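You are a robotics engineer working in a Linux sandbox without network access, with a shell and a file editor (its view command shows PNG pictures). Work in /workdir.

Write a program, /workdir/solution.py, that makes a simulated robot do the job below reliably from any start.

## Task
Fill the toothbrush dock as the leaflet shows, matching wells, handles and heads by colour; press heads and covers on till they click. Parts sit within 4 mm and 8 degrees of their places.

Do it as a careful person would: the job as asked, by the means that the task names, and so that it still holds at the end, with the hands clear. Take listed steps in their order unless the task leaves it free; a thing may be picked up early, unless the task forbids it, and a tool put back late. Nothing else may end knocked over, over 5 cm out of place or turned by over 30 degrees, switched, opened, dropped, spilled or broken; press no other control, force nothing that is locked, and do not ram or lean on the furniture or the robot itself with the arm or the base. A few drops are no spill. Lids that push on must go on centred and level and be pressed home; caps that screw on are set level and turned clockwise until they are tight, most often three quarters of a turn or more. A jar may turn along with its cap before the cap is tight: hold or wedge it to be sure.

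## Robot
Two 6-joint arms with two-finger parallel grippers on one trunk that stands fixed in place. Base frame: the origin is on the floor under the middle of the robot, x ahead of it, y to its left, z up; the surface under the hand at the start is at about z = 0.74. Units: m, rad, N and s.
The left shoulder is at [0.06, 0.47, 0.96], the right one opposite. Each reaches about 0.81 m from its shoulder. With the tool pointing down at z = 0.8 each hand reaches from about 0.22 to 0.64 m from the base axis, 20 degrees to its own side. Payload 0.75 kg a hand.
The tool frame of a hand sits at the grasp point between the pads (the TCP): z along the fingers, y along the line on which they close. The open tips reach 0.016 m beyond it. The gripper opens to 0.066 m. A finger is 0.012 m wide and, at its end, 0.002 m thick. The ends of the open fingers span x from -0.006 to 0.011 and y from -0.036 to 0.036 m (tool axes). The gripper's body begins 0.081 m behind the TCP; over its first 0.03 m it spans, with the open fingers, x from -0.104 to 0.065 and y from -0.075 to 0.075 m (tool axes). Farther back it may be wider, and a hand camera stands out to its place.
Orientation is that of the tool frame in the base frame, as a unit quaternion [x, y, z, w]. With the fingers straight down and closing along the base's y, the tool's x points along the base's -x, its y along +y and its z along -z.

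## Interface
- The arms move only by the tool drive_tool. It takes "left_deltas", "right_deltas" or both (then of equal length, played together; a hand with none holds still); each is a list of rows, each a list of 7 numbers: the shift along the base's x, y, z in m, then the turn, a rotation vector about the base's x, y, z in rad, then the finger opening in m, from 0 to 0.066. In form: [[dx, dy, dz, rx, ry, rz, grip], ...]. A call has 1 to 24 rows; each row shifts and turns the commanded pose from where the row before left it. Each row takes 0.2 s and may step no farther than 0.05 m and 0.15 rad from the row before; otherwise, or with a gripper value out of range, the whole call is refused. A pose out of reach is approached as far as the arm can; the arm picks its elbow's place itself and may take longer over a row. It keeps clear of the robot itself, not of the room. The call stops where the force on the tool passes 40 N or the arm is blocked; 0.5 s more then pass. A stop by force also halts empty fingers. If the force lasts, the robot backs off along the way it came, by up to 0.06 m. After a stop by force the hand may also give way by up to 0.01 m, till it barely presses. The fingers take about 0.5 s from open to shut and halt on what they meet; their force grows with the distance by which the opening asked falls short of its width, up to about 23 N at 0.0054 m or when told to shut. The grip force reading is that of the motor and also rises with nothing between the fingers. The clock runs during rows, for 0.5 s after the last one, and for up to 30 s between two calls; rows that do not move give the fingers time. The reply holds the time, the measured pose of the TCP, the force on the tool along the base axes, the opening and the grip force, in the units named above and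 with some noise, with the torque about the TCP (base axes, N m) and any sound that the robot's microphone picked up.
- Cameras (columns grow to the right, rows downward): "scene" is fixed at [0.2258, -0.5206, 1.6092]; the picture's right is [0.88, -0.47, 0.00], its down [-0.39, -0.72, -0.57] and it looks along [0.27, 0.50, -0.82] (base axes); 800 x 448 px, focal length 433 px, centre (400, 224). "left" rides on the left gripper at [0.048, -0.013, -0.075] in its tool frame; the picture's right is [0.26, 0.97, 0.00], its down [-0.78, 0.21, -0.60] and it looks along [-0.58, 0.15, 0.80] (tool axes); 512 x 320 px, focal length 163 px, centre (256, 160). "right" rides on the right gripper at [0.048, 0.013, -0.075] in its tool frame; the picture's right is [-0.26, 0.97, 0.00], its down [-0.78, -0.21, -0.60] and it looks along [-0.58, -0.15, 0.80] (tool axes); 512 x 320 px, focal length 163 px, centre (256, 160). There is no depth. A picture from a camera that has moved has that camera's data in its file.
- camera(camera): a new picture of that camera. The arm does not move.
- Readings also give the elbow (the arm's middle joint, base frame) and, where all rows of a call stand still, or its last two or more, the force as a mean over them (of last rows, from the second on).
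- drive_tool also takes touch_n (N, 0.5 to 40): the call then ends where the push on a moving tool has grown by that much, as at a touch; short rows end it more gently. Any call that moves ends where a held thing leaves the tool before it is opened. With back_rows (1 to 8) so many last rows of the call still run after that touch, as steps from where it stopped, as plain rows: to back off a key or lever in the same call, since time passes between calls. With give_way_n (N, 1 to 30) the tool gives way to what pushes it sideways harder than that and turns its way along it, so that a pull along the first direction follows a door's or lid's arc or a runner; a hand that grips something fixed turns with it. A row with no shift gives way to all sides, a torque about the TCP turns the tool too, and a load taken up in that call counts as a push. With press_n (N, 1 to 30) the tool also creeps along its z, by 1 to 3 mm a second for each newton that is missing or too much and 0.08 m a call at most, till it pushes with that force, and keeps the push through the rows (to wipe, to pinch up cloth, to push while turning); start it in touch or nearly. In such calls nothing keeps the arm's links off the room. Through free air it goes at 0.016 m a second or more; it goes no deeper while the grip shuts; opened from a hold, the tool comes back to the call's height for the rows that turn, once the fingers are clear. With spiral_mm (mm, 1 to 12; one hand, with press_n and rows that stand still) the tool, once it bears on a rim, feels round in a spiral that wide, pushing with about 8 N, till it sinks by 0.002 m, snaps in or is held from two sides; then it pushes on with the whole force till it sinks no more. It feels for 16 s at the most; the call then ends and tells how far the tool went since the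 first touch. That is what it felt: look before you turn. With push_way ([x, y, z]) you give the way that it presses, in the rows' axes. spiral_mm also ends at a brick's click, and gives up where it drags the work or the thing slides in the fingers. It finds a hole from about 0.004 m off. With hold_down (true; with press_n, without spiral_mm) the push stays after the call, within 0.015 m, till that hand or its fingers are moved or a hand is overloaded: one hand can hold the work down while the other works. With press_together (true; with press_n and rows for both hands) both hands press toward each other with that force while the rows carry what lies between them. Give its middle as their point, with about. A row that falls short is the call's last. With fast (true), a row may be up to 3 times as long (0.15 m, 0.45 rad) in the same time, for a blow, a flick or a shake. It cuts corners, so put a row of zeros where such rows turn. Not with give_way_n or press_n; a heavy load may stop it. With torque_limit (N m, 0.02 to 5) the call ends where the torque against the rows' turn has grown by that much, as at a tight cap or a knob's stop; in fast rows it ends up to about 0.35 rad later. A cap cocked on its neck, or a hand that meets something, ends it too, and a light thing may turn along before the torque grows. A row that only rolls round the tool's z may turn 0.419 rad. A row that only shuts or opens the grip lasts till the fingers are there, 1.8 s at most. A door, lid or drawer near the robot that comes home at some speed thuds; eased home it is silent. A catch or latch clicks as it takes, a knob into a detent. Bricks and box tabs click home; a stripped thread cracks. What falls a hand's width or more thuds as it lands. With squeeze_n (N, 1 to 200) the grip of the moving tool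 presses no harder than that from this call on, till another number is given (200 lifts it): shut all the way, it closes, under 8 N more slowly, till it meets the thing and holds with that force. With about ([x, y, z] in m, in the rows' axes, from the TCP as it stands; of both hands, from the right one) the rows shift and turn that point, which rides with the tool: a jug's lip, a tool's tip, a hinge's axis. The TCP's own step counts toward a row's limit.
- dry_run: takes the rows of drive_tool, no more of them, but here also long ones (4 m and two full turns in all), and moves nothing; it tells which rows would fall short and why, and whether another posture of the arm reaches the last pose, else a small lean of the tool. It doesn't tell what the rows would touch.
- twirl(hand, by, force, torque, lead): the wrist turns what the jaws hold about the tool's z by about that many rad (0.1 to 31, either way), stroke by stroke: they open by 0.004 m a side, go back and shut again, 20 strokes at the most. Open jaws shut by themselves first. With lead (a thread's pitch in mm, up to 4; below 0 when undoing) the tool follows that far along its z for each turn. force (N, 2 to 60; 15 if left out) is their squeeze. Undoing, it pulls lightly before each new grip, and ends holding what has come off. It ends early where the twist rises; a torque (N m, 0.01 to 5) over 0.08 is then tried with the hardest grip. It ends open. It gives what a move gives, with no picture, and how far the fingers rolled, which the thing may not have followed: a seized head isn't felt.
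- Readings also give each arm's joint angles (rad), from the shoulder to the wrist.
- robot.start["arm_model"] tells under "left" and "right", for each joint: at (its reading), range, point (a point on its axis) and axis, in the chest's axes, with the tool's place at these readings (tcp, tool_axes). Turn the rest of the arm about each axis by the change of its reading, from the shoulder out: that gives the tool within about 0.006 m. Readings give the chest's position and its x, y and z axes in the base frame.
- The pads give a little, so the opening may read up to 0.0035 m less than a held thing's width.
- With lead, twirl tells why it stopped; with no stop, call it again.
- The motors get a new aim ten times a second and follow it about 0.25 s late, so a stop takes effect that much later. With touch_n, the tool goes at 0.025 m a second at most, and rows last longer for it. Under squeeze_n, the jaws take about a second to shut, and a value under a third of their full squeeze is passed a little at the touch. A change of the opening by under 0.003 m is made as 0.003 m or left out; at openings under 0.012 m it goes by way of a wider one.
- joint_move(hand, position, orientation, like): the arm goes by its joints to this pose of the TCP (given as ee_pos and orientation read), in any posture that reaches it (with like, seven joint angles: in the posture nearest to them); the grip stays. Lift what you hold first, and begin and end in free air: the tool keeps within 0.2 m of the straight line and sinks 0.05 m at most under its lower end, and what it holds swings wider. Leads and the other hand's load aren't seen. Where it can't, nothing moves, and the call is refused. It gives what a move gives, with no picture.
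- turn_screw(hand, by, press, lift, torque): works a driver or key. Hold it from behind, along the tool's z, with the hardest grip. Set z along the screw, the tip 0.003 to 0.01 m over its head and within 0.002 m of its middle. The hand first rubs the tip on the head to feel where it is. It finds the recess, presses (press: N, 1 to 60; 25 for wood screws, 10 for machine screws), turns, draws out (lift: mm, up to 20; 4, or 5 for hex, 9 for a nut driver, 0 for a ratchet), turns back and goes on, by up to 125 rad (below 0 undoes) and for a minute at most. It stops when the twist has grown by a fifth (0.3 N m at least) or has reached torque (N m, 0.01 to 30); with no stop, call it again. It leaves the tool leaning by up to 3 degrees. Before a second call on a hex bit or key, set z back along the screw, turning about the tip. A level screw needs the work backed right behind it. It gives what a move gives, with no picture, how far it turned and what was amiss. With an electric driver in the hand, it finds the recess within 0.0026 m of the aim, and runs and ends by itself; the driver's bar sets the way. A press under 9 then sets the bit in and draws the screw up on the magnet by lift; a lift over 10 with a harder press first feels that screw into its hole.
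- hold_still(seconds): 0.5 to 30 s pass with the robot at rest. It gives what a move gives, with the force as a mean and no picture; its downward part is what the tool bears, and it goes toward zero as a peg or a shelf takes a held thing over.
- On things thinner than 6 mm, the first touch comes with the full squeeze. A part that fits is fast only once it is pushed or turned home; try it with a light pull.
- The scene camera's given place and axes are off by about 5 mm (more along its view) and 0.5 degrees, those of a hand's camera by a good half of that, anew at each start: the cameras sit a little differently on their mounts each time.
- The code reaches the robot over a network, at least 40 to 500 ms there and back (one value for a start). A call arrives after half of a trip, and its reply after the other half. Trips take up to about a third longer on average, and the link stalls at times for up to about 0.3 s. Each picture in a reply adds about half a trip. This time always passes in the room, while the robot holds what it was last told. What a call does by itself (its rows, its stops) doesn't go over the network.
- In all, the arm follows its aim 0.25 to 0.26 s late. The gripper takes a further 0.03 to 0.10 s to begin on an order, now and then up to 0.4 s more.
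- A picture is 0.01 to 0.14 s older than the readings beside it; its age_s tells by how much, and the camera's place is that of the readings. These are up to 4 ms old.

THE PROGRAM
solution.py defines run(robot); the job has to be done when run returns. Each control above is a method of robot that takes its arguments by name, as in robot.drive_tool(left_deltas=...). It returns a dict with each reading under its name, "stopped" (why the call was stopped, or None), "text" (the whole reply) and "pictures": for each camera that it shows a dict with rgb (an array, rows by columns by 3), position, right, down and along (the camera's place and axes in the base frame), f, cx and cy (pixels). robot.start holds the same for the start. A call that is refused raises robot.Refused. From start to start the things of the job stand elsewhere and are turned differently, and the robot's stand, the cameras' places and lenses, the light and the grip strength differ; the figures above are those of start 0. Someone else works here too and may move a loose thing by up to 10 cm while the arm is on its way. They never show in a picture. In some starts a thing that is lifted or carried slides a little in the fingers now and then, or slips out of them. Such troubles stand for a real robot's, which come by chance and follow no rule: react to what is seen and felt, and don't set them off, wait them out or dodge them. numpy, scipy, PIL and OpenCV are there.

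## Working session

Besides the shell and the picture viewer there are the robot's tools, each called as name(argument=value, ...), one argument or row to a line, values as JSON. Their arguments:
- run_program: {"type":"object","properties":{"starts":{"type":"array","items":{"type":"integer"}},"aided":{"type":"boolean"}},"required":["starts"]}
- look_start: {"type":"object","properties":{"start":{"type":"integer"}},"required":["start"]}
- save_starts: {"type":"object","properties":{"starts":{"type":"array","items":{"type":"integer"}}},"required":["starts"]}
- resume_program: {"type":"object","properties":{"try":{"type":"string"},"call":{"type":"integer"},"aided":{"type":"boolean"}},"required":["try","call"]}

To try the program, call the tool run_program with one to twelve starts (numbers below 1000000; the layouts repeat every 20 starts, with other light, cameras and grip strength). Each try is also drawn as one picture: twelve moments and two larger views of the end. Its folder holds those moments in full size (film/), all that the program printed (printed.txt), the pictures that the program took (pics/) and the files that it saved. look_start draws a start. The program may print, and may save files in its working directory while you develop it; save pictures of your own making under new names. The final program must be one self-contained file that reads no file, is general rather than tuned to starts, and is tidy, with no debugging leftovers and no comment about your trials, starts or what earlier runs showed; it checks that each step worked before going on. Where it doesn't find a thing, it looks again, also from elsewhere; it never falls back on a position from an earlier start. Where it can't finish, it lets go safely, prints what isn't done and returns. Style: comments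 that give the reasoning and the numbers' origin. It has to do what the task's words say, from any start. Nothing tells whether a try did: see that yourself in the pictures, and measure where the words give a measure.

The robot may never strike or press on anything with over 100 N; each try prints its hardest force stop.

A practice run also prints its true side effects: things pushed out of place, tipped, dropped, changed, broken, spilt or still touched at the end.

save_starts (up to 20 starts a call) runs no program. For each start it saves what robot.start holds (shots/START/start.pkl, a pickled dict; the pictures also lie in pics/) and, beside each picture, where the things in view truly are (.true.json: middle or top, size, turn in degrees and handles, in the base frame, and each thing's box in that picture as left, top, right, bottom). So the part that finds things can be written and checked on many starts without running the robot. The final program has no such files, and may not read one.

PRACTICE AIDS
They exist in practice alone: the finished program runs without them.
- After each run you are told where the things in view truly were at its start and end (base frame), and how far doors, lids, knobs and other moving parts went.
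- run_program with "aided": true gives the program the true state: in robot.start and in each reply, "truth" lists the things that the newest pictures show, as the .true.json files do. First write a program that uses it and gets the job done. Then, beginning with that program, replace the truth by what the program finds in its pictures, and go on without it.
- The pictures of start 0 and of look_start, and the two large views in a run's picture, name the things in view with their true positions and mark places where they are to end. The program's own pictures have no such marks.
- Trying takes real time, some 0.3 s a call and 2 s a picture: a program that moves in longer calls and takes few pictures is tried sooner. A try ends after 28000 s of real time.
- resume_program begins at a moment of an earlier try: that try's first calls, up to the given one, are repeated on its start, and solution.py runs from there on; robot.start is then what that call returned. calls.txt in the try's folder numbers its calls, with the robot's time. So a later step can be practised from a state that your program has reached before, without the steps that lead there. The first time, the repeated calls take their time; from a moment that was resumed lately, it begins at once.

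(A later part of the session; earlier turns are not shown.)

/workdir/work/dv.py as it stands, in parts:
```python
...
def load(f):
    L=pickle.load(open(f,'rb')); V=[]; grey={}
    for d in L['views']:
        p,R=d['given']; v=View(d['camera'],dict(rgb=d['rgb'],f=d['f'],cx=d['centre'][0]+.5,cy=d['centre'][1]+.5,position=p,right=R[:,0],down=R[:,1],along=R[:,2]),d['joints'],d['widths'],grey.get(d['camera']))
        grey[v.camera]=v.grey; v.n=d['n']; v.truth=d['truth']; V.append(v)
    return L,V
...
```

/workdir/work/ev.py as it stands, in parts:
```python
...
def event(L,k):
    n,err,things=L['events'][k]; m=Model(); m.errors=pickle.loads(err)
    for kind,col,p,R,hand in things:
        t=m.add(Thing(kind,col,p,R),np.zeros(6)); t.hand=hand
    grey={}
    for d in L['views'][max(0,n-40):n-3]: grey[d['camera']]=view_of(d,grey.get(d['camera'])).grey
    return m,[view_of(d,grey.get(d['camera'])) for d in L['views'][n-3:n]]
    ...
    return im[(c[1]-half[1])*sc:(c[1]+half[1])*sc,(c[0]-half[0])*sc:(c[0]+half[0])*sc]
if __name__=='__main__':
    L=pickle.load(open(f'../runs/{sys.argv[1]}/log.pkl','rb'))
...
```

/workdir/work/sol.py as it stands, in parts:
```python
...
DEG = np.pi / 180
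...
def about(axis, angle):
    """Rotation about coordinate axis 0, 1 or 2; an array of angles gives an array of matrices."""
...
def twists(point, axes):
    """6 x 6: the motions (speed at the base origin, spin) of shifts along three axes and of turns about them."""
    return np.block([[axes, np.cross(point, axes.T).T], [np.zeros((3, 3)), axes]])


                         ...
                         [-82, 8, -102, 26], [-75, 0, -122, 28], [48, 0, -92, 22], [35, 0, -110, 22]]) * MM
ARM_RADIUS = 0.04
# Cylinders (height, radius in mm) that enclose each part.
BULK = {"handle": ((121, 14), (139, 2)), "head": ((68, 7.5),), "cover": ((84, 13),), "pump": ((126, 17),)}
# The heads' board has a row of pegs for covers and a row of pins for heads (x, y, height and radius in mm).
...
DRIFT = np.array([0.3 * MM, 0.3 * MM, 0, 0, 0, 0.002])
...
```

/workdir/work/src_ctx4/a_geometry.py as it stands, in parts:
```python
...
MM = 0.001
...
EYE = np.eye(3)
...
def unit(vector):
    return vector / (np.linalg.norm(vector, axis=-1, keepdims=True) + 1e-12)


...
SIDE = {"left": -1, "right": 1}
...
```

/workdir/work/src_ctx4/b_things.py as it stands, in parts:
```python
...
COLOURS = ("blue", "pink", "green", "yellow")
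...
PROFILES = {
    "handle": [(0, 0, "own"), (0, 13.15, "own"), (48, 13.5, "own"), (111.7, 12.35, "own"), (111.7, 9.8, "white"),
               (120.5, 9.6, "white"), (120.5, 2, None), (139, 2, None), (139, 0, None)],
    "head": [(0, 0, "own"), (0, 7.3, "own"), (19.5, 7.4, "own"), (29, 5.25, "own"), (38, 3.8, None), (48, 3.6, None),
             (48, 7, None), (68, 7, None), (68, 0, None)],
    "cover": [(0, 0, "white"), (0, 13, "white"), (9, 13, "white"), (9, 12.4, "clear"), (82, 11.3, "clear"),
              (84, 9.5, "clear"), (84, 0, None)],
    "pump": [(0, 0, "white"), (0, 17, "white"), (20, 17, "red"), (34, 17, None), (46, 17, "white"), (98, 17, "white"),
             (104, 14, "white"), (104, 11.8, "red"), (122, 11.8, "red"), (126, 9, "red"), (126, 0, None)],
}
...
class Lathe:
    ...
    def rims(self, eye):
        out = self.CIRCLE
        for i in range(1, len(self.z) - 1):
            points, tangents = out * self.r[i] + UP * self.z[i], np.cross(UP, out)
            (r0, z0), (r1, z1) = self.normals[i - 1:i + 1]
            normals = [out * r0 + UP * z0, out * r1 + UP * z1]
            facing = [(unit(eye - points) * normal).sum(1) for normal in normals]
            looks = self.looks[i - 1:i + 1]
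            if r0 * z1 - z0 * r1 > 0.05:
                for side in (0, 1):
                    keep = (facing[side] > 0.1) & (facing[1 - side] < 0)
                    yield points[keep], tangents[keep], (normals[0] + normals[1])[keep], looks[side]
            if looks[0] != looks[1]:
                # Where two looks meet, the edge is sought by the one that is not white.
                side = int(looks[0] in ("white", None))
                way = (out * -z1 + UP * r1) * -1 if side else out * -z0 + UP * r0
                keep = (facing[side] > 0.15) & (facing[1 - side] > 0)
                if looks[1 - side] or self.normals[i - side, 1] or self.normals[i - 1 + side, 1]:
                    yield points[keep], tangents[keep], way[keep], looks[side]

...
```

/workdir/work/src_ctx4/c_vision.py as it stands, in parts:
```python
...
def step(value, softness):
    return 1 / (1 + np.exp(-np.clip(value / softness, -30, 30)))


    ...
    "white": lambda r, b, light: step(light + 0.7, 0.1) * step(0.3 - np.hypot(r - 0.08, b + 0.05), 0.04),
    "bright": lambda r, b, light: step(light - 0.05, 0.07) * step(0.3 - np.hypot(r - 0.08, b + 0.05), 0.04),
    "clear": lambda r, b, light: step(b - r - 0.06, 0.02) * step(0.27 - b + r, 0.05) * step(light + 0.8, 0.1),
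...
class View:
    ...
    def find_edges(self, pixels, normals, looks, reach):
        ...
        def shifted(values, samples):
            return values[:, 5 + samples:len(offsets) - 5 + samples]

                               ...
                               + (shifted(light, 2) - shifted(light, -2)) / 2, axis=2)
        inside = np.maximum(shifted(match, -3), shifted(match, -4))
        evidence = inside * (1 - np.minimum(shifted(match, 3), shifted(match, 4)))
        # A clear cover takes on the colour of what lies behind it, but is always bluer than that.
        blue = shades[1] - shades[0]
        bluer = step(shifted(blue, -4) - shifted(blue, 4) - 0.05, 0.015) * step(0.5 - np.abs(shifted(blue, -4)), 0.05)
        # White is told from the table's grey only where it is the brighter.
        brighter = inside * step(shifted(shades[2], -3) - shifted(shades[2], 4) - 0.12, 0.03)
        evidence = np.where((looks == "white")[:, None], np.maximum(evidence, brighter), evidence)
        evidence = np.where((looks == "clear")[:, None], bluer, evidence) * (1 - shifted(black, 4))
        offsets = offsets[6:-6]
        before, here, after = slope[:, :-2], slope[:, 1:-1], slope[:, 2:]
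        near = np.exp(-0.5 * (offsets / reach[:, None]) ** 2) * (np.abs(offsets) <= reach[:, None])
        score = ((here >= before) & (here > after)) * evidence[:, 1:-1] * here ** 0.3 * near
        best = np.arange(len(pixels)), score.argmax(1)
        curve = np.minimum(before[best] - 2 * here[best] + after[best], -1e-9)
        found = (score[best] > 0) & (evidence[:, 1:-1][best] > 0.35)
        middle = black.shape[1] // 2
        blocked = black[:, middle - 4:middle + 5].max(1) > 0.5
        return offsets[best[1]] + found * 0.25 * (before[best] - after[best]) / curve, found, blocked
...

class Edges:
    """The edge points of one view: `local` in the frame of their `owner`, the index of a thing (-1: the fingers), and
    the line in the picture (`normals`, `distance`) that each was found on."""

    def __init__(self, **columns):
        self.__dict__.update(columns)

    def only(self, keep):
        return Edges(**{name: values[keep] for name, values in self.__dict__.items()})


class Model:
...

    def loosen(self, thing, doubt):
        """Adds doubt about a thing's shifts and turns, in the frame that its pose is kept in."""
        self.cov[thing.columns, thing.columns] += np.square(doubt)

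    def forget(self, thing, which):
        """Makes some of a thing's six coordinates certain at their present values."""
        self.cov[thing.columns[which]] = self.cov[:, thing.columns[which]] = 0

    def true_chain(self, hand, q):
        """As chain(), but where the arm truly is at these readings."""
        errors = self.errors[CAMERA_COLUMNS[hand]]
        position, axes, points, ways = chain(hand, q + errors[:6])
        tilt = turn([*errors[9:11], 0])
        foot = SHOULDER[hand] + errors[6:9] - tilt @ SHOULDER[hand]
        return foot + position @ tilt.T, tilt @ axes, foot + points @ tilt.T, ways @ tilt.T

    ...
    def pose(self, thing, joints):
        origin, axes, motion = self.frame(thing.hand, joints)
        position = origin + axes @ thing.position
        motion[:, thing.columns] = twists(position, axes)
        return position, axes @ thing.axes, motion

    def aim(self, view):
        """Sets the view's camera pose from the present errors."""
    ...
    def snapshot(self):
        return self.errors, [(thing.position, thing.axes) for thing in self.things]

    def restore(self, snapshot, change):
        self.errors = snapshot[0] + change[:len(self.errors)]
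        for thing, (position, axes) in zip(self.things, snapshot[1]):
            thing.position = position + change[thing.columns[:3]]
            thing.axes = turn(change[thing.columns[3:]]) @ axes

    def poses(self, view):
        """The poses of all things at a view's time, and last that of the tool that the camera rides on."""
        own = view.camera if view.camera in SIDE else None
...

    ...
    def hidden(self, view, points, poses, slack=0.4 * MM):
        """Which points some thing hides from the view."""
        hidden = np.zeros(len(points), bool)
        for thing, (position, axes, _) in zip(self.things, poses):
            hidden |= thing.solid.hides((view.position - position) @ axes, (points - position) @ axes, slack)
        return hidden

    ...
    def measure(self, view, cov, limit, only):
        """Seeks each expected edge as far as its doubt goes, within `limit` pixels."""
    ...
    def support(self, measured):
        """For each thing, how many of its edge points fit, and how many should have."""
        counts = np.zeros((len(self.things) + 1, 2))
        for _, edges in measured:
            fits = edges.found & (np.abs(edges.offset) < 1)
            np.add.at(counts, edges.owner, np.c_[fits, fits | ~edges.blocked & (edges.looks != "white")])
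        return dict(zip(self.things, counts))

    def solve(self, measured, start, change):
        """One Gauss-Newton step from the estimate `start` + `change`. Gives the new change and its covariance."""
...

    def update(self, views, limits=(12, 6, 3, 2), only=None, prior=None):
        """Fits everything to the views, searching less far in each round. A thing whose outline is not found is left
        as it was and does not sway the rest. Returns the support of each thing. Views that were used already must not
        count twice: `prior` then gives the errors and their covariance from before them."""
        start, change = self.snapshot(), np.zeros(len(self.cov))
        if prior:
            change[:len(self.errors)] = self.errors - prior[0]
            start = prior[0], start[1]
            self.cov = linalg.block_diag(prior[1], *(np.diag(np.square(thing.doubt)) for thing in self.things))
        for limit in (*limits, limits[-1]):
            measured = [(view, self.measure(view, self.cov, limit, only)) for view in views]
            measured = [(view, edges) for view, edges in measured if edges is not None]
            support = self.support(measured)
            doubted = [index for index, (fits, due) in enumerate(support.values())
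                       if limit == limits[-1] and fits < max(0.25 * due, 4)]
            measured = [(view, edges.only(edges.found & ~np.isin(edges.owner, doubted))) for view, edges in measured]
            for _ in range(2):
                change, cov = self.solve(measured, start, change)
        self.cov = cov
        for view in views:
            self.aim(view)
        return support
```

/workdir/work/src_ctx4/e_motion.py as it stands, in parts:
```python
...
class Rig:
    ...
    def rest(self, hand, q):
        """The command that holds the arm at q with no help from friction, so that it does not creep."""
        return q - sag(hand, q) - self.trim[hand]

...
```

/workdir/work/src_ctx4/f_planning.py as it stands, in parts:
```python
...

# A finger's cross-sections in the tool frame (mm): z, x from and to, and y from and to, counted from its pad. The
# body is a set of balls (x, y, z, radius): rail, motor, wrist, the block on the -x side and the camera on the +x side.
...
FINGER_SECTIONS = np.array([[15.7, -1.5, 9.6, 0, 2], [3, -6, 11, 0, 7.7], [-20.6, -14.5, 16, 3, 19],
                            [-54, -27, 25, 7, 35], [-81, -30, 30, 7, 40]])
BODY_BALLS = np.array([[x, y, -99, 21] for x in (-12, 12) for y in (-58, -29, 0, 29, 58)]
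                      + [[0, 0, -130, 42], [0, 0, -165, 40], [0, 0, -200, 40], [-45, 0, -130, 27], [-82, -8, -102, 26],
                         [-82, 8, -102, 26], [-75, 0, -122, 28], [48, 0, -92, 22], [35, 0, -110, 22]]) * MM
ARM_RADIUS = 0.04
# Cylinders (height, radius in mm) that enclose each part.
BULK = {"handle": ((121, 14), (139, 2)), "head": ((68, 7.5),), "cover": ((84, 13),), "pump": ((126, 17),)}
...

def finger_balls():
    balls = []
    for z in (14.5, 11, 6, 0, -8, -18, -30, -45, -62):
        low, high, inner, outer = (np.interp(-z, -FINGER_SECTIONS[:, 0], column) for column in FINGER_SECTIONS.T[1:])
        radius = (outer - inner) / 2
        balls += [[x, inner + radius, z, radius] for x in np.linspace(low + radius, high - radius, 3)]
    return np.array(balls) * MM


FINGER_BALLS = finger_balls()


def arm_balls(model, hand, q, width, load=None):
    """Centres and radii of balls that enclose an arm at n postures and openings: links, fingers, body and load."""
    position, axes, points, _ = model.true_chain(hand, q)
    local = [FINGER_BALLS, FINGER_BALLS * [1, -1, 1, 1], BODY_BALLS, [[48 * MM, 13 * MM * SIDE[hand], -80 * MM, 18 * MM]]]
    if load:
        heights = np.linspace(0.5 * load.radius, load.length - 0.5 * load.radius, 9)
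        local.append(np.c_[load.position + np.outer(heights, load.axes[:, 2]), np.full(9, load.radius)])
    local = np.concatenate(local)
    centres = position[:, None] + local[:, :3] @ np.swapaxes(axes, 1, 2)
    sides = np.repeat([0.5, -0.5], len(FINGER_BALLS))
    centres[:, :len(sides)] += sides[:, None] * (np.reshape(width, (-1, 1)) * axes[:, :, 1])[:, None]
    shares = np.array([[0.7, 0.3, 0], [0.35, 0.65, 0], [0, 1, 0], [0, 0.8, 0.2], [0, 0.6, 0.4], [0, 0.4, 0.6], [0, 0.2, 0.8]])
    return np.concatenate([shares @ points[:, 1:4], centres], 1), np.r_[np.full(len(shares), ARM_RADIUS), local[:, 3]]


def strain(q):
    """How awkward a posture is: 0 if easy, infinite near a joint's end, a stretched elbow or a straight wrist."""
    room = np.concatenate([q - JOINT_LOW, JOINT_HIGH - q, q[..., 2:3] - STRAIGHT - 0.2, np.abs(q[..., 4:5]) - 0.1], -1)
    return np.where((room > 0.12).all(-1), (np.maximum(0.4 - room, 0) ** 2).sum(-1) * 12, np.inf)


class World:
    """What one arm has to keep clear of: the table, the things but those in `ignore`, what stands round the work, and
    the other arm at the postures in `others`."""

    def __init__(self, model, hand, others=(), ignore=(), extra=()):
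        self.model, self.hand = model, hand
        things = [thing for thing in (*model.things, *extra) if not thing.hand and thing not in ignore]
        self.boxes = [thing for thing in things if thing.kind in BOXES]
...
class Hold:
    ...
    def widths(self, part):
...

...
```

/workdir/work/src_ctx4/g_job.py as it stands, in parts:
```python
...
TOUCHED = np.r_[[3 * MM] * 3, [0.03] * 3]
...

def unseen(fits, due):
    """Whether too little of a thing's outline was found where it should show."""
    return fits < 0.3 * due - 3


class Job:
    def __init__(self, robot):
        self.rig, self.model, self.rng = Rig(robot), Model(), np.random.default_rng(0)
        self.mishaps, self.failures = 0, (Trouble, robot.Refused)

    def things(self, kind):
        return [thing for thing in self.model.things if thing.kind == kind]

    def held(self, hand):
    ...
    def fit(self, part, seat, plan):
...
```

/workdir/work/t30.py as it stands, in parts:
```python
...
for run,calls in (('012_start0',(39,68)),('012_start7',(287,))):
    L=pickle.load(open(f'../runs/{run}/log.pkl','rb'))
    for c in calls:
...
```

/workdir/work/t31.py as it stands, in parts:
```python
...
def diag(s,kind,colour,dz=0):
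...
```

View /workdir/work/z.png

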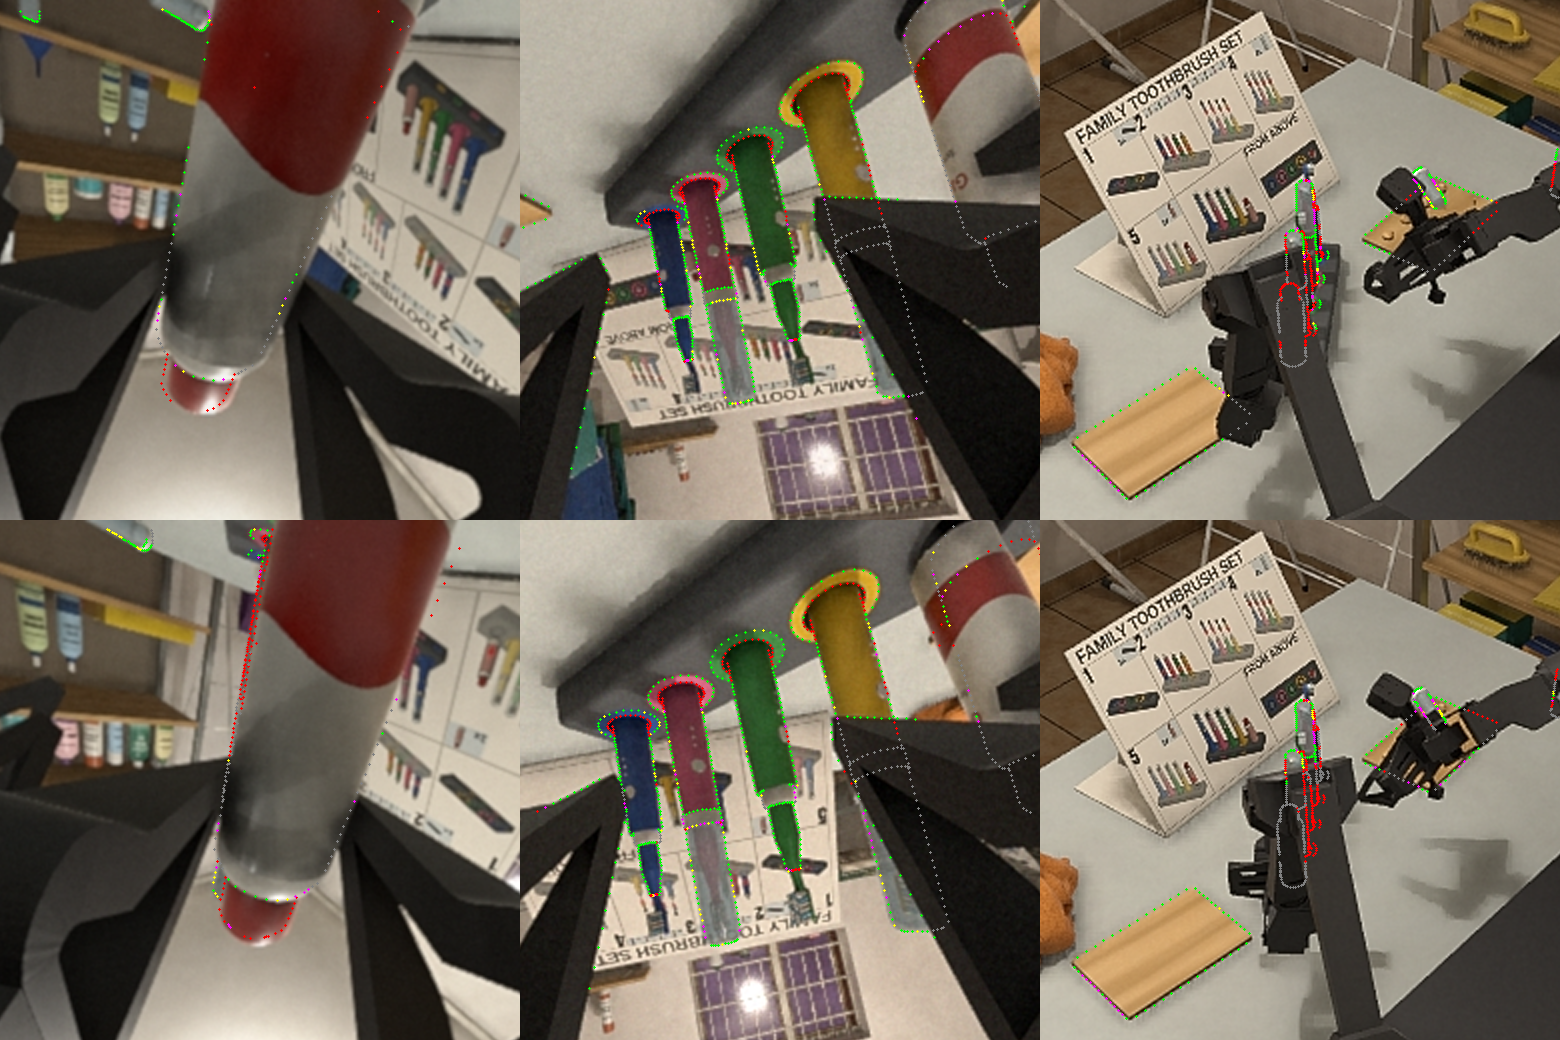

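```bash
cd /workdir; python3 - <<'E'
import re
f=open('src/f_planning.py').read()
i=f.index("# A finger's cross-sections"); j=f.index("# Cylinders (height")
shape=f[i:j]; f=f[:i]+f[j:]
i=f.index("def finger_balls"); j=f.index("def strain")
f=f[:i]+f[j:]
open('src/f_planning.py','w').write(f)
b=open('src/b_things.py').read()
b+='''

# ---------------------------------------------------------------- the robot's shape

'''+shape+'''

def finger_balls():
    balls = []
    for z in (14.5, 11, 6, 0, -8, -18, -30, -45, -62):
        low, high, inner, outer = (np.interp(-z, -FINGER_SECTIONS[:, 0], column) for column in FINGER_SECTIONS.T[1:])
        radius = (outer - inner) / 2
        balls += [[x, inner + radius, z, radius] for x in np.linspace(low + radius, high - radius, 3)]
    return np.array(balls) * MM


FINGER_BALLS = np.vstack([finger_balls(), finger_balls() * [1, -1, 1, 1]])
# Where along upper arm and forearm a ball lies, as shares of shoulder, elbow and wrist.
LINK_BALLS = np.array([np.roll([1 - share, share, 0], link) for link in (0, 1) for share in (0.2, 0.4, 0.6, 0.8, 1)])[:-1]


def hand_balls(hand, widths, load=None):
    """Centres in the tool frame, for n openings, and radii of balls that enclose a hand and what it holds."""
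    balls = [FINGER_BALLS, BODY_BALLS, [[48 * MM, 13 * MM * SIDE[hand], -80 * MM, 18 * MM]]]
    if load:
        heights = np.linspace(0.5 * load.radius, load.length - 0.5 * load.radius, 9)
        balls.append(np.c_[load.position + np.outer(heights, load.axes[:, 2]), np.full(9, load.radius)])
    balls = np.concatenate(balls)
    sides = np.sign(balls[:, 1]) * (np.arange(len(balls)) < len(FINGER_BALLS))
    return balls[:, :3] + np.multiply.outer(np.ravel(widths) / 2, np.outer(sides, EYE[1])), balls[:, 3]


def arm_balls(model, hand, q, widths, load=None):
    """Centres in the base frame, for n postures, and radii of balls that enclose a whole arm."""
    position, axes, points, _ = model.true_chain(hand, q)
    local, radii = hand_balls(hand, widths, load)
    centres = np.concatenate([LINK_BALLS @ points[:, 1:4], position[:, None] + local @ np.swapaxes(axes, 1, 2)], 1)
    return centres, np.r_[np.full(len(LINK_BALLS), ARM_RADIUS), radii]


def behind(eye, points, centres, radii):
    """Which points the balls hide from the eye. Those round the eye itself are the camera's own."""
    centres, radii = centres - eye, radii * (np.linalg.norm(centres - eye, axis=1) > radii + 5 * MM)
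    along = unit(points - eye) @ centres.T
    nearest = np.clip(along, 0, np.linalg.norm(points - eye, axis=-1, keepdims=True))
    return ((centres ** 2).sum(1) - 2 * nearest * along + nearest ** 2 < radii ** 2).any(-1)
'''
open('src/b_things.py','w').write(b)

c=open('src/c_vision.py').read()
c=c.replace('''        """Which points some thing hides from the view."""
        hidden = np.zeros(len(points), bool)
''','''        """Which points an arm or a thing hides from the view."""
        hidden = np.zeros(len(points), bool)
        for hand in SIDE:
            centres, radii = arm_balls(self, hand, view.joints[hand][None], view.widths[hand])
            hidden |= behind(view.position, points, centres[0], radii)
''')
open('src/c_vision.py','w').write(c)
E
python3 build.py; cd work; python3 ev.py 014_start7 60 63
```

```text
(no output)
```

View /workdir/work/z.png

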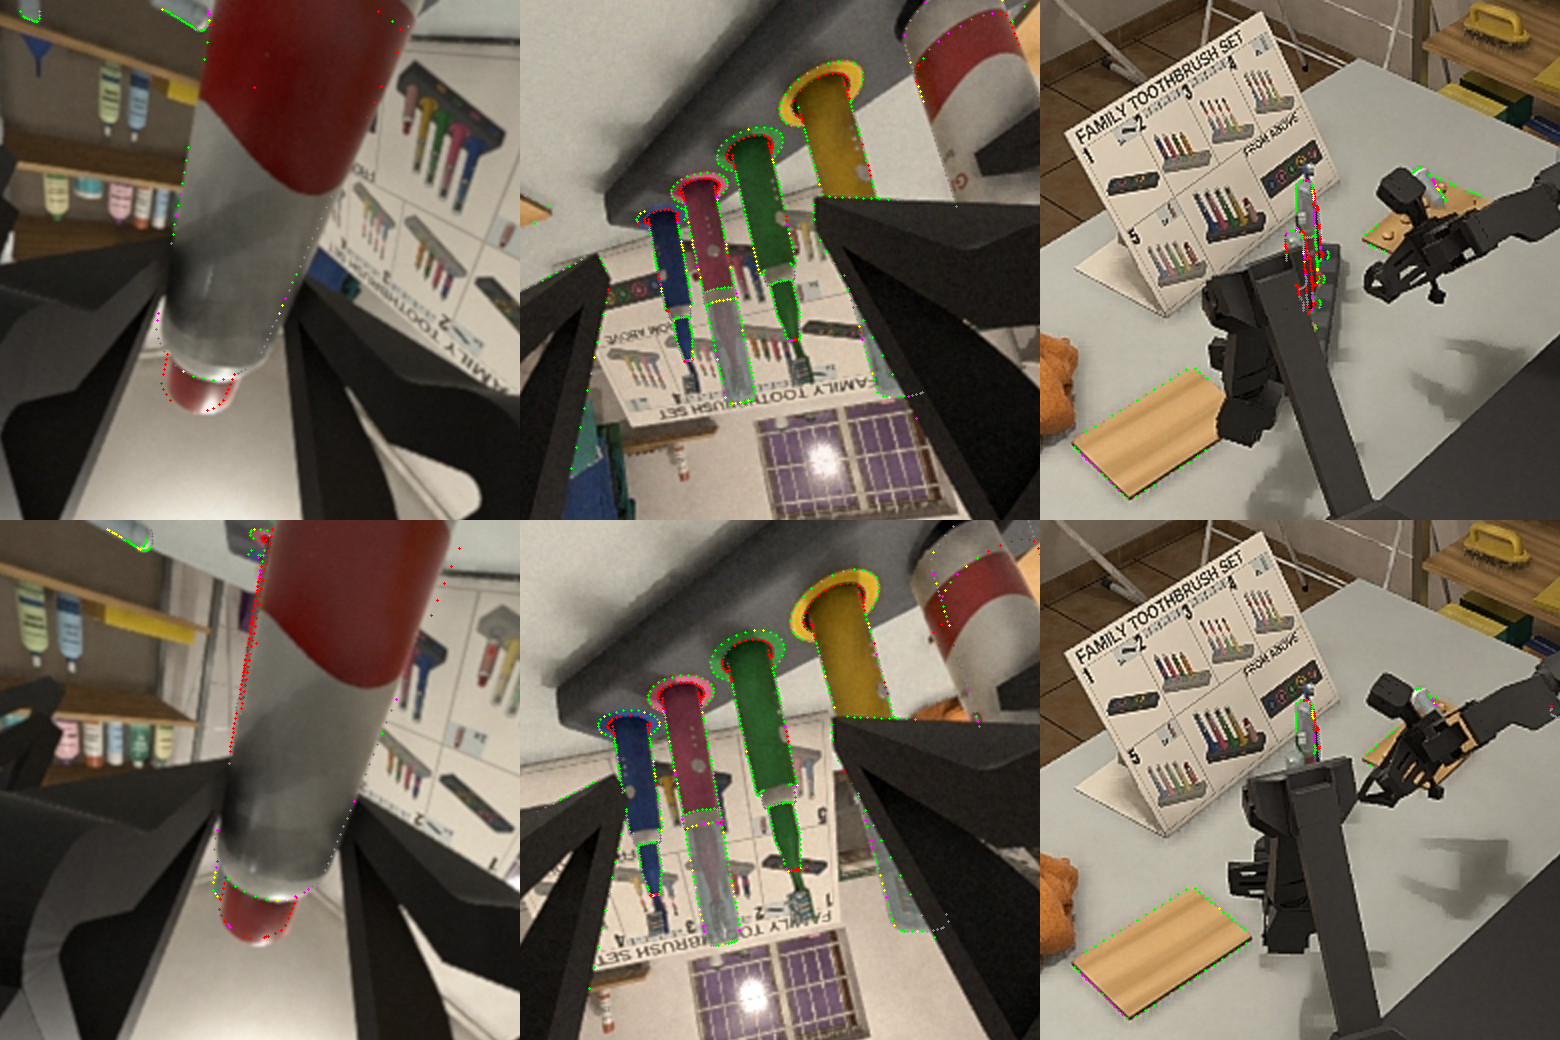

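```bash
cd /workdir; python3 - <<'E'
c=open('src/c_vision.py').read()
c=c.replace('''        """Adds doubt about a thing's shifts and turns, in the frame that its pose is kept in."""
        self.cov[thing.columns, thing.columns] += np.square(doubt)
''','''        """Adds doubt about a thing's shifts and turns, in the frame that its pose is kept in. It turns about its foot
        or, if it is held, about the pads."""
        spread = twists(PADS - thing.position if thing.hand else np.zeros(3), EYE) * doubt
        self.cov[np.ix_(thing.columns, thing.columns)] += spread @ spread.T
''')
c=c.replace('''        evidence = np.where((looks == "white")[:, None], np.maximum(evidence, brighter), evidence)
''','''        evidence = np.where((looks == "white")[:, None], np.maximum(evidence, brighter), evidence)
        contrast = np.linalg.norm([shifted(shade, -3) - shifted(shade, 3) for shade in shades], axis=0)
        evidence = np.where((looks == "pale")[:, None], inside * step(contrast - 0.13, 0.03), evidence)
''')
c=c.replace('''    "bright":''','''    "pale": lambda r, b, light: step(light + 1.35, 0.1) * step(0.3 - np.hypot(r - 0.05, b + 0.05), 0.04),
    "bright":''')
c=c.replace('''fits | ~edges.blocked & (edges.looks != "white")''','''fits | ~edges.blocked & ~np.isin(edges.looks, ("white", "pale"))''')
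open('src/c_vision.py','w').write(c)
b=open('src/b_things.py').read()
b=b.replace('''    "pump": [(0, 0, "white"), (0, 17, "white"), (20, 17, "red"), (34, 17, None), (46, 17, "white"), (98, 17, "white"),
             (104, 14, "white"),''','''    "pump": [(0, 0, "pale"), (0, 17, "pale"), (20, 17, "red"), (34, 17, None), (46, 17, "pale"), (98, 17, "pale"),
             (104, 14, "pale"),''')
b=b.replace('''looks[0] in ("white", None)''','''looks[0] in ("white", "pale", None)''')
b=b.replace('''ARM_RADIUS = 0.04
''','''ARM_RADIUS = 0.04
PADS = np.array([3.5, 0, 8.5]) * MM
''')
open('src/b_things.py','w').write(b)
E
python3 build.py; cat > work/t40.py <<'E'
"""replay in-hand looks with a perturbed prior: t40.py KIND RUN..."""
from ev import *
import sol
IN_HAND=sol.IN_HAND
def truth_of(L,n,th,c):
    T=[t for v in L['views'][n-3:n] for t in v['truth'] if th.kind==t['name'].split()[-1] and (th.colour not in COLOURS or th.colour in t['name'])]
    return min(T,key=lambda t:np.linalg.norm(c-t['centre'])) if T else None
def replay(L,k,rng,reps=3):
    out=[]
    for r in range(reps):
        m,V=event(L,k); m.cov[:40,:40]*=0.03**2
        held=[t for t in m.things if t.hand][0]
        for t in m.things: m.loosen(t,DRIFT)
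        R=about(1,rng.normal()*2.5*DEG); held.position=PADS+R@(held.position-PADS)+rng.normal(size=3)*[1,0,1]*MM; held.axes=R@held.axes
        m.loosen(held,IN_HAND+[0,.3*MM,0,.01,0,.01])
        s=m.update(V,(10,5,2))[held]
        p,R,_=m.pose(held,V[0].joints); out.append(np.r_[p,R[:,2],s])
    out=np.array(out); c=out[:,:3].mean(0)+out[:,3:6].mean(0)*held.length/2
    t=truth_of(L,L['events'][k][0],held,c)
    return m,V,held,out,t,c
if __name__=='__main__':
  for run in sys.argv[2:]:
    L=pickle.load(open(f'../runs/{run}/log.pkl','rb')); rng=np.random.default_rng(0)
    for k,e in enumerate(L['events']):
        if any(t[0]==sys.argv[1] and t[4] for t in e[2]):
            m,V,held,o,t,c=replay(L,k,rng)
            print(run,k,'foot sd %.2f'%(np.linalg.norm(o[:,:3].std(0))*1e3),'tilt',np.arccos(o[:,5])/DEG,t and t['tilt'],'sup',o[:,6:].mean(0).astype(int),t and (c-t['centre'])*1e3)
E
cd work; python3 t40.py pump 014_start7 014_start14 014_start1 014_start2
```

```text
014_start7 59 foot sd 0.08 tilt [0.57 0.62 0.57] 0 sup [ 71 125] [ 5.41 -1.35  0.11]
014_start7 60 foot sd 0.31 tilt [0.96 1.   0.56] 1 sup [ 74 129] [ 4.95 -2.06  0.58]
014_start7 61 foot sd 0.31 tilt [2.19 2.24 2.25] 2 sup [ 87 140] [ 5.69 -1.59  0.12]
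014_start7 62 foot sd 1.72 tilt [5.8  5.81 3.06] 5 sup [ 58 107] [ 4.9  -1.22 -0.05]
014_start7 63 foot sd 3.48 tilt [4.4  1.18 2.06] 4 sup [47 93] [ 2.18  0.64 -0.6 ]
014_start7 64 foot sd 0.75 tilt [2.15 0.79 0.99] 5 sup [49 98] [ 4.4  -0.15  0.02]
014_start7 65 foot sd 4.64 tilt [1.38 4.6  0.98] 4 sup [ 53 100] [ 3.73  0.7  -0.48]
014_start7 66 foot sd 0.22 tilt [4.08 4.08 3.74] 4 sup [ 73 119] [ 5.62 -1.41  0.61]
014_start7 67 foot sd 0.57 tilt [0.58 0.53 1.12] 4 sup [50 94] [ 3.02  1.14 -0.67]
014_start7 68 foot sd 3.57 tilt [3.89 0.38 2.14] 4 sup [ 58 107] [ 4.36 -0.16 -0.02]
014_start7 69 foot sd 3.43 tilt [1.02 3.13 4.2 ] 4 sup [ 59 106] [ 4.65 -1.1   0.17]
014_start7 70 foot sd 2.88 tilt [1.11 4.24 1.08] 1 sup [ 61 110] [ 5.35 -2.02  0.73]
014_start7 71 foot sd 1.61 tilt [1.46 1.89 1.94] 2 sup [ 63 113] [ 5.13 -1.73  0.17]
014_start7 72 foot sd 2.71 tilt [1.62 1.68 2.44] 2 sup [ 54 102] [ 5.35 -1.25  0.71]
014_start7 73 foot sd 3.47 tilt [6.46 0.19 0.26] 0 sup [ 57 107] [ 5.18 -2.02  0.37]
014_start7 74 foot sd 0.19 tilt [3.34 3.26 3.37] 3 sup [ 68 112] [ 4.92 -1.81  0.72]
014_start7 75 foot sd 0.16 tilt [1.41 1.28 1.22] 1 sup [ 64 111] [ 4.9  -2.48  0.28]
014_start14 53 foot sd 0.03 tilt [0.57 0.57 0.56] 1 sup [167 232] [-2.31  0.79  0.12]
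014_start14 56 foot sd 0.05 tilt [0.81 0.73 0.7 ] 1 sup [ 79 123] [-2.74  1.3   0.34]
014_start14 57 foot sd 0.05 tilt [0.29 0.24 0.22] 1 sup [ 82 130] [-2.33  1.54  0.12]
014_start14 58 foot sd 0.55 tilt [6.15 6.12 7.2 ] 6 sup [ 74 120] [-1.89  1.22 -0.37]
014_start14 59 foot sd 2.45 tilt [3.5  1.34 1.45] 2 sup [ 68 128] [-2.94  1.11  0.29]
014_start14 60 foot sd 0.22 tilt [4.61 4.59 4.7 ] 5 sup [ 93 141] [-3.32  1.16  0.07]
014_start14 61 foot sd 0.17 tilt [3.41 3.41 3.38] 4 sup [ 91 139] [-2.97  0.99 -0.46]
014_start14 62 foot sd 0.03 tilt [5.15 5.18 5.16] 6 sup [112 160] [-2.28  0.39  0.02]
014_start14 63 foot sd 0.01 tilt [2.9  2.87 2.87] 3 sup [108 151] [-2.88  0.77 -0.29]
014_start1 63 foot sd 0.04 tilt [0.78 0.77 0.77] 1 sup [123 174] [ 1.09 -1.03 -0.19]
014_start1 64 foot sd 0.14 tilt [1.34 1.23 1.24] 1 sup [138 188] [ 0.57 -0.99 -0.66]
014_start2 63 foot sd 0.01 tilt [0.92 0.91 0.91] 1 sup [152 183] [-2.13 -3.57 -0.89]
014_start2 64 foot sd 0.01 tilt [0.29 0.3  0.31] 0 sup [159 190] [-3.04 -3.83 -0.3 ]
```

```bash
cd /workdir; python3 - <<'E'
c=open('src/c_vision.py').read()
i=c.index('    def loosen(self'); j=c.index('    def forget(self')
c=c[:i]+'''    def loosen(self, thing, doubt):
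        """Adds doubt about a thing's shifts and turns, in the frame that its pose is kept in. It turns about its foot
        or, if it is held, about the pads. Gives the changes of the estimate that the doubts stand for."""
        spread = np.zeros((len(self.cov), 6))
        spread[thing.columns] = twists(PADS - thing.position if thing.hand else np.zeros(3), EYE) * doubt
        self.cov = self.cov + spread @ spread.T
        return spread

'''+c[j:]
i=c.index('    def update(self')
c=c[:i]+'''    def fit(self, views, limits, only, start, change):
        """Fits the things to the views from the estimate `start` + `change` on, searching less far in each round. A
        thing whose outline is not found is left as it was and does not sway the rest."""
        self.restore(start, change)
        for limit in (*limits, limits[-1]):
            measured = [(view, self.measure(view, self.cov, limit, only)) for view in views]
            measured = [(view, edges) for view, edges in measured if edges is not None]
            support = self.support(measured)
            doubted = [index for index, (fits, due) in enumerate(support.values())
                       if limit == limits[-1] and fits < max(0.25 * due, 4)]
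            measured = [(view, edges.only(edges.found & ~np.isin(edges.owner, doubted))) for view, edges in measured]
            for _ in range(2):
                change, cov = self.solve(measured, start, change)
        return support, change, cov

    def update(self, views, limits, only=None, prior=None):
        """Takes the views into the estimate and returns the support of each thing. Views that were used already must
        not count twice: `prior` then gives the errors and their covariance from before them."""
        start, change = self.snapshot(), np.zeros(len(self.cov))
        if prior:
            change[:len(self.errors)] = self.errors - prior[0]
            start = prior[0], start[1]
            self.cov = linalg.block_diag(prior[1], *(np.diag(np.square(thing.doubt)) for thing in self.things))
        support, _, self.cov = self.fit(views, limits, only, start, change)
        for view in views:
            self.aim(view)
        return support

    def pursue(self, views, thing, doubt, rng):
        """As update(), for one part that may have moved farther than an edge can be told from its neighbours: the
        fit starts from several poses. One away from the expected pose has to be clearly better to be believed."""
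        spread, start, best = self.loosen(thing, doubt), self.snapshot(), None
        for attempt, size in enumerate(np.repeat([0, 1, 2], [1, 6, 8])):
            support, change, cov = self.fit(views, (10, 5, 2), [thing], start, spread @ rng.normal(size=6) * size)
            fits, due = support[thing]
            score = fits - 0.3 * due - 5 * size
            if best is None or score > best[0] and well_seen(fits, due):
                best = score, (fits, due), change, cov
            if best[1][0] > (0.8 - 0.02 * attempt) * best[1][1] + 5:
                break
        self.restore(start, best[2])
        self.cov = best[3]
        return best[1]
'''
c=c.replace('''class Edges:''','''def unseen(fits, due):
    """Whether too little of a thing's outline was found for it to be there. Where a thing is, half or more of the
    points that are due fit; up to a quarter may fit by chance where it is not."""
    return fits < 0.3 * due - 10


def well_seen(fits, due):
    return fits > max(0.4 * due, 25)


class Edges:''')
open('src/c_vision.py','w').write(c)
g=open('src/g_job.py').read()
i=g.index('def unseen'); j=g.index('class Job')
g=g[:i]+g[j:]
open('src/g_job.py','w').write(g)
E
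python3 build.py; cat > work/t40.py <<'E'
"""replay in-hand looks with a perturbed prior: t40.py KIND RUN..."""
from ev import *
def truth_of(L,n,th,c):
    T=[t for v in L['views'][n-3:n] for t in v['truth'] if th.kind==t['name'].split()[-1] and (th.colour not in COLOURS or th.colour in t['name'])]
    return min(T,key=lambda t:np.linalg.norm(c-t['centre'])) if T else None
def replay(L,k,rng,reps=3):
    out=[]
    for r in range(reps):
        m,V=event(L,k); m.cov[:40,:40]*=0.03**2
        held=[t for t in m.things if t.hand][0]
        for t in m.things: m.loosen(t,DRIFT)
        R=about(1,rng.normal()*2.5*DEG); held.position=PADS+R@(held.position-PADS)+rng.normal(size=3)*[2,0,2]*MM; held.axes=R@held.axes
        m.update(V,(10,5,2),only=[t for t in m.things if t is not held]); t0=time.time()
        s=m.pursue(V,held,IN_HAND+[0,.3*MM,0,.01,0,.01],rng)
        p,R,_=m.pose(held,V[0].joints); out.append(np.r_[p,R[:,2],s,time.time()-t0])
    out=np.array(out); c=out[:,:3].mean(0)+out[:,3:6].mean(0)*held.length/2
    t=truth_of(L,L['events'][k][0],held,c)
    return m,V,held,out,t,c
if __name__=='__main__':
  for run in sys.argv[2:]:
    L=pickle.load(open(f'../runs/{run}/log.pkl','rb')); rng=np.random.default_rng(0)
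    for k,e in enumerate(L['events']):
        if any(t[0]==sys.argv[1] and t[4] for t in e[2]):
            m,V,held,o,t,c=replay(L,k,rng)
            print(run,k,'foot sd %.2f'%(np.linalg.norm(o[:,:3].std(0))*1e3),'tilt',np.arccos(o[:,5])/DEG,t and t['tilt'],'sup',o[:,6:8].mean(0).astype(int),t and (c-t['centre'])*1e3,'%.1fs'%o[:,8].mean())
E
cd work; export OMP_NUM_THREADS=1; python3 t40.py pump 014_start7 014_start14 > o1.txt & (python3 t40.py cover 014_start7 ;python3 t40.py head 014_start14 ) > o2.txt; wait; cat o1.txt o2.txt
```

```text
014_start7 59 foot sd 0.06 tilt [0.55 0.54 0.57] 0 sup [ 69 123] [ 5.41 -1.16  0.06] 1.5s
014_start7 60 foot sd 0.06 tilt [0.88 0.94 0.88] 1 sup [ 81 136] [ 4.98 -1.87  0.68] 1.3s
014_start7 61 foot sd 0.06 tilt [2.06 2.21 2.12] 2 sup [ 90 141] [ 5.65 -1.45 -0.18] 1.1s
014_start7 62 foot sd 0.18 tilt [5.97 5.81 5.95] 5 sup [ 66 114] [ 4.88 -1.05 -0.41] 1.2s
014_start7 63 foot sd 3.82 tilt [4.44 4.37 1.41] 4 sup [ 58 107] [ 4.3  -1.17 -0.13] 1.2s
014_start7 64 foot sd 0.30 tilt [5.55 5.57 5.57] 5 sup [ 74 122] [ 5.88 -1.71  0.29] 1.1s
014_start7 65 foot sd 0.17 tilt [4.35 4.61 4.71] 4 sup [ 70 119] [ 5.51 -1.19  0.38] 1.2s
014_start7 66 foot sd 3.86 tilt [4.06 4.12 1.34] 4 sup [ 68 113] [ 4.91 -0.7   0.49] 1.1s
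014_start7 67 foot sd 0.16 tilt [4.03 4.   3.88] 4 sup [ 71 119] [ 5.46 -1.23  0.3 ] 1.3s
014_start7 68 foot sd 0.09 tilt [3.92 3.87 3.87] 4 sup [ 79 128] [ 5.19 -0.84 -0.27] 1.2s
014_start7 69 foot sd 0.06 tilt [4.23 4.22 4.27] 4 sup [ 70 118] [ 5.34 -1.83  0.3 ] 1.4s
014_start7 70 foot sd 0.10 tilt [0.93 1.07 1.12] 1 sup [ 70 116] [ 5.35 -1.95  0.16] 1.3s
014_start7 71 foot sd 0.56 tilt [1.05 1.94 1.72] 2 sup [ 68 115] [ 5.06 -1.82  0.06] 1.3s
014_start7 72 foot sd 0.18 tilt [1.71 1.44 1.71] 2 sup [ 63 109] [ 5.62 -1.52  0.54] 1.4s
014_start7 73 foot sd 0.13 tilt [0.36 0.21 0.35] 0 sup [ 68 117] [ 5.12 -1.95 -0.01] 1.4s
014_start7 74 foot sd 0.21 tilt [3.34 3.65 3.2 ] 3 sup [ 69 113] [ 4.86 -1.55  0.61] 1.3s
014_start7 75 foot sd 0.42 tilt [1.59 1.63 1.3 ] 1 sup [ 63 110] [ 4.99 -2.69  0.71] 1.4s
014_start14 53 foot sd 0.14 tilt [0.6  0.92 0.77] 1 sup [167 231] [-2.31  0.87 -0.01] 0.7s
014_start14 56 foot sd 0.03 tilt [0.81 0.76 0.76] 1 sup [ 81 123] [-2.71  1.28  0.32] 1.0s
014_start14 57 foot sd 0.09 tilt [0.22 0.27 0.23] 1 sup [ 80 130] [-2.37  1.36  0.15] 1.3s
014_start14 58 foot sd 0.05 tilt [6.24 6.27 6.2 ] 6 sup [ 80 127] [-2.01  0.98 -0.26] 1.2s
014_start14 59 foot sd 0.04 tilt [1.55 1.52 1.59] 2 sup [ 76 130] [-3.01  0.98  0.3 ] 1.4s
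014_start14 60 foot sd 0.18 tilt [4.48 4.67 4.54] 5 sup [ 93 142] [-3.3   1.15  0.05] 1.1s
014_start14 61 foot sd 0.06 tilt [3.32 3.38 3.36] 4 sup [ 90 140] [-3.01  1.13 -0.4 ] 1.0s
014_start14 62 foot sd 0.02 tilt [5.13 5.16 5.15] 6 sup [116 162] [-2.36  0.49  0.14] 0.6s
014_start14 63 foot sd 0.03 tilt [2.78 2.83 2.81] 3 sup [105 150] [-2.99  0.93 -0.16] 0.7s
014_start7 33 foot sd 0.04 tilt [1.52 1.54 1.47] 1 sup [170 181] [ 5.   -2.9  -0.82] 0.1s
014_start7 34 foot sd 0.21 tilt [0.12 0.43 0.14] 0 sup [150 175] [ 5.73 -2.53 -1.32] 0.1s
014_start7 35 foot sd 0.08 tilt [0.64 0.46 0.63] 0 sup [157 176] [ 5.46 -2.73 -0.97] 0.1s
014_start7 36 foot sd 0.13 tilt [0.62 0.63 0.51] 1 sup [160 178] [ 5.35 -2.94 -1.28] 0.1s
014_start7 39 foot sd 0.07 tilt [0.84 0.89 0.92] 1 sup [120 154] [ 4.4  -2.44 -1.21] 0.4s
014_start7 40 foot sd 0.18 tilt [2.52 1.26 1.37] 2 sup [ 87 116] [ 5.65 -1.85 -0.28] 0.5s
014_start7 41 foot sd 0.27 tilt [0.69 0.44 0.54] 1 sup [ 89 119] [ 5.84 -3.2  -0.94] 0.6s
014_start7 44 foot sd 0.27 tilt [3.46 3.63 3.4 ] 3 sup [ 89 115] [ 4.85 -2.13 -0.47] 0.7s
014_start7 45 foot sd 0.05 tilt [0.54 0.57 0.51] 1 sup [103 134] [ 4.84 -2.56 -0.54] 0.4s
014_start7 46 foot sd 0.14 tilt [0.7  0.56 1.02] 2 sup [150 173] [ 4.45 -2.61 -0.72] 0.1s
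014_start7 47 foot sd 0.16 tilt [2.49 2.99 2.51] 4 sup [140 171] [ 4.56 -2.88 -1.24] 0.2s
014_start7 48 foot sd 0.50 tilt [7.13 7.16 7.21] 6 sup [138 174] [ 5.27 -2.99 -0.68] 0.3s
014_start7 49 foot sd 0.17 tilt [8.34 9.04 8.8 ] 8 sup [141 170] [ 4.29 -3.21 -1.1 ] 0.2s
014_start7 50 foot sd 0.53 tilt [7.81 7.61 8.15] 7 sup [141 173] [ 4.93 -2.68  0.54] 0.2s
014_start7 51 foot sd 0.45 tilt [ 9.69  9.83 10.23] 8 sup [148 177] [ 4.92 -1.83 -1.29] 0.1s
014_start7 52 foot sd 0.09 tilt [8.94 9.37 9.61] 8 sup [143 174] [ 5.55 -2.61 -0.74] 0.2s
014_start7 53 foot sd 0.13 tilt [8.96 8.7  9.07] 8 sup [145 175] [ 4.67 -3.02 -0.64] 0.1s
014_start7 54 foot sd 0.05 tilt [9.62 9.56 9.4 ] 8 sup [131 170] [ 5.5  -2.86 -0.9 ] 0.4s
014_start7 55 foot sd 0.08 tilt [4.57 4.58 5.11] 5 sup [140 162] [ 4.76 -2.7  -1.02] 0.1s
014_start7 56 foot sd 0.09 tilt [1.9  2.13 2.06] 2 sup [140 163] [ 3.4  -2.62 -0.93] 0.1s
014_start14 17 foot sd 0.03 tilt [0.51 0.33 0.51] 0 sup [62 92] [-2.46  0.86 -0.25] 0.9s
014_start14 18 foot sd 0.04 tilt [1.57 2.08 1.8 ] 1 sup [54 88] [-2.81  1.11 -0.08] 1.3s
014_start14 21 foot sd 0.02 tilt [1.59 1.76 1.6 ] 1 sup [59 93] [-2.65  1.19  0.12] 1.1s
014_start14 22 foot sd 0.09 tilt [0.41 0.64 0.71] 0 sup [61 89] [-2.05  1.32 -0.82] 0.9s
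014_start14 25 foot sd 0.02 tilt [0.16 0.15 0.4 ] 0 sup [ 58 100] [-3.16  0.75 -0.23] 1.3s
014_start14 26 foot sd 0.05 tilt [0.88 0.94 0.64] 1 sup [ 57 102] [-2.6   1.21 -0.17] 1.4s
014_start14 29 foot sd 0.12 tilt [1.58 0.53 0.31] 0 sup [57 96] [-2.43  1.35  0.02] 1.3s
014_start14 30 foot sd 0.10 tilt [0.53 0.3  0.92] 0 sup [54 89] [-2.29  1.51  0.16] 1.3s
```

```bash
cd /workdir/work; cat > t41.py <<'E'
"""false alarms of unseen() over all events, and false finds of pursue() for displaced parts"""
from ev import *
for run in sys.argv[1:]:
    L=pickle.load(open(f'../runs/{run}/log.pkl','rb')); rng=np.random.default_rng(0); fp=[]; tp=[]
    for k,e in enumerate(L['events']):
        m,V=event(L,k); m.cov[:40,:40]*=0.03**2
        for t in m.things: m.loosen(t,DRIFT)
        s=m.update(V,(10,5,2))
        low=[f'{t} {x.astype(int)}' for t,x in s.items() if x[0]<0.3*x[1]-5]
        if low: print(run,k,*low)
        if k%2==0 and not any(t.hand for t in m.things):
            for t in sorted([t for t in m.things if t.kind in PROFILES],key=lambda t:-s[t][1])[:2]:
                tp.append((t.kind,*s[t].astype(int)))
                st,cov=m.snapshot(),m.cov.copy()
                t.position=t.position+about(2,rng.random()*7)[:,0]*rng.uniform(.02,.06)
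                f=m.pursue(V,t,TOUCHED*([1,1,.1,.1,.1,0] if t.axes[2,2]>.95 else [1,1,.2,.5,.5,2]),rng)
                d=np.linalg.norm(t.position-st[1][m.things.index(t)][0])
                if d>.005 and f[0]>0.25*f[1]: print('   FP',run,k,t,f,'%.0f mm'%(d*1e3))
                fp.append(f); m.restore(st,np.zeros(len(cov))); m.cov=cov
    print(run,'n',len(fp),'true ratios',np.percentile([a/b for _,a,b in tp],[0,5,25,50]),'min fits',min(a for _,a,b in tp))
E
export OMP_NUM_THREADS=1; python3 t41.py 014_start7 014_start1 > o1.txt & python3 t41.py 014_start14 014_start2 > o2.txt; wait; cat o1.txt o2.txt
```

```text
   FP 014_start7 12 blue handle (np.float64(26.0), np.float64(60.0)) 39 mm
   FP 014_start7 20 pump (np.float64(63.0), np.float64(121.0)) 45 mm
   FP 014_start7 20 cover (np.float64(42.0), np.float64(100.0)) 15 mm
014_start7 24 green handle [ 7 41] yellow handle [ 0 20]
   FP 014_start7 24 pump (np.float64(23.0), np.float64(78.0)) 45 mm
   FP 014_start7 28 pump (np.float64(38.0), np.float64(96.0)) 38 mm
   FP 014_start7 32 cover (np.float64(103.0), np.float64(170.0)) 14 mm
   FP 014_start7 32 pump (np.float64(60.0), np.float64(83.0)) 17 mm
014_start7 38 blue head [ 0 23]
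   FP 014_start7 42 pump (np.float64(28.0), np.float64(85.0)) 34 mm
   FP 014_start7 76 pump (np.float64(49.0), np.float64(118.0)) 50 mm
014_start7 n 26 true ratios [0.62 0.73 0.8  0.87] min fits 77
   FP 014_start1 8 blue handle (np.float64(74.0), np.float64(223.0)) 21 mm
   FP 014_start1 26 green handle (np.float64(82.0), np.float64(164.0)) 27 mm
   FP 014_start1 28 pump (np.float64(51.0), np.float64(141.0)) 35 mm
   FP 014_start1 32 pump (np.float64(89.0), np.float64(147.0)) 11 mm
   FP 014_start1 44 cover (np.float64(37.0), np.float64(142.0)) 35 mm
   FP 014_start1 50 cover (np.float64(62.0), np.float64(136.0)) 49 mm
   FP 014_start1 50 cover (np.float64(70.0), np.float64(155.0)) 10 mm
   FP 014_start1 54 blue handle (np.float64(55.0), np.float64(137.0)) 19 mm
014_start1 55 green handle [ 0 17]
014_start1 n 30 true ratios [0.55 0.61 0.72 0.79] min fits 67
   FP 014_start14 0 green handle (np.float64(64.0), np.float64(164.0)) 32 mm
   FP 014_start14 8 pump (np.float64(48.0), np.float64(140.0)) 19 mm
   FP 014_start14 16 cover (np.float64(53.0), np.float64(159.0)) 37 mm
   FP 014_start14 24 cover (np.float64(70.0), np.float64(121.0)) 14 mm
   FP 014_start14 28 cover (np.float64(98.0), np.float64(119.0)) 50 mm
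   FP 014_start14 32 cover (np.float64(40.0), np.float64(133.0)) 25 mm
014_start14 38 yellow handle [11 57]
   FP 014_start14 42 cover (np.float64(31.0), np.float64(92.0)) 34 mm
   FP 014_start14 64 pump (np.float64(77.0), np.float64(156.0)) 9 mm
014_start14 n 30 true ratios [0.64 0.68 0.76 0.83] min fits 67
   FP 014_start2 4 pump (np.float64(15.0), np.float64(56.0)) 57 mm
   FP 014_start2 32 pink handle (np.float64(56.0), np.float64(150.0)) 30 mm
   FP 014_start2 42 pump (np.float64(51.0), np.float64(131.0)) 35 mm
   FP 014_start2 46 pump (np.float64(48.0), np.float64(149.0)) 36 mm
   FP 014_start2 50 cover (np.float64(62.0), np.float64(154.0)) 10 mm
   FP 014_start2 54 pump (np.float64(27.0), np.float64(86.0)) 38 mm
   FP 014_start2 58 cover (np.float64(40.0), np.float64(105.0)) 63 mm
   FP 014_start2 62 cover (np.float64(87.0), np.float64(99.0)) 54 mm
014_start2 n 34 true ratios [0.65 0.68 0.75 0.81] min fits 79
```

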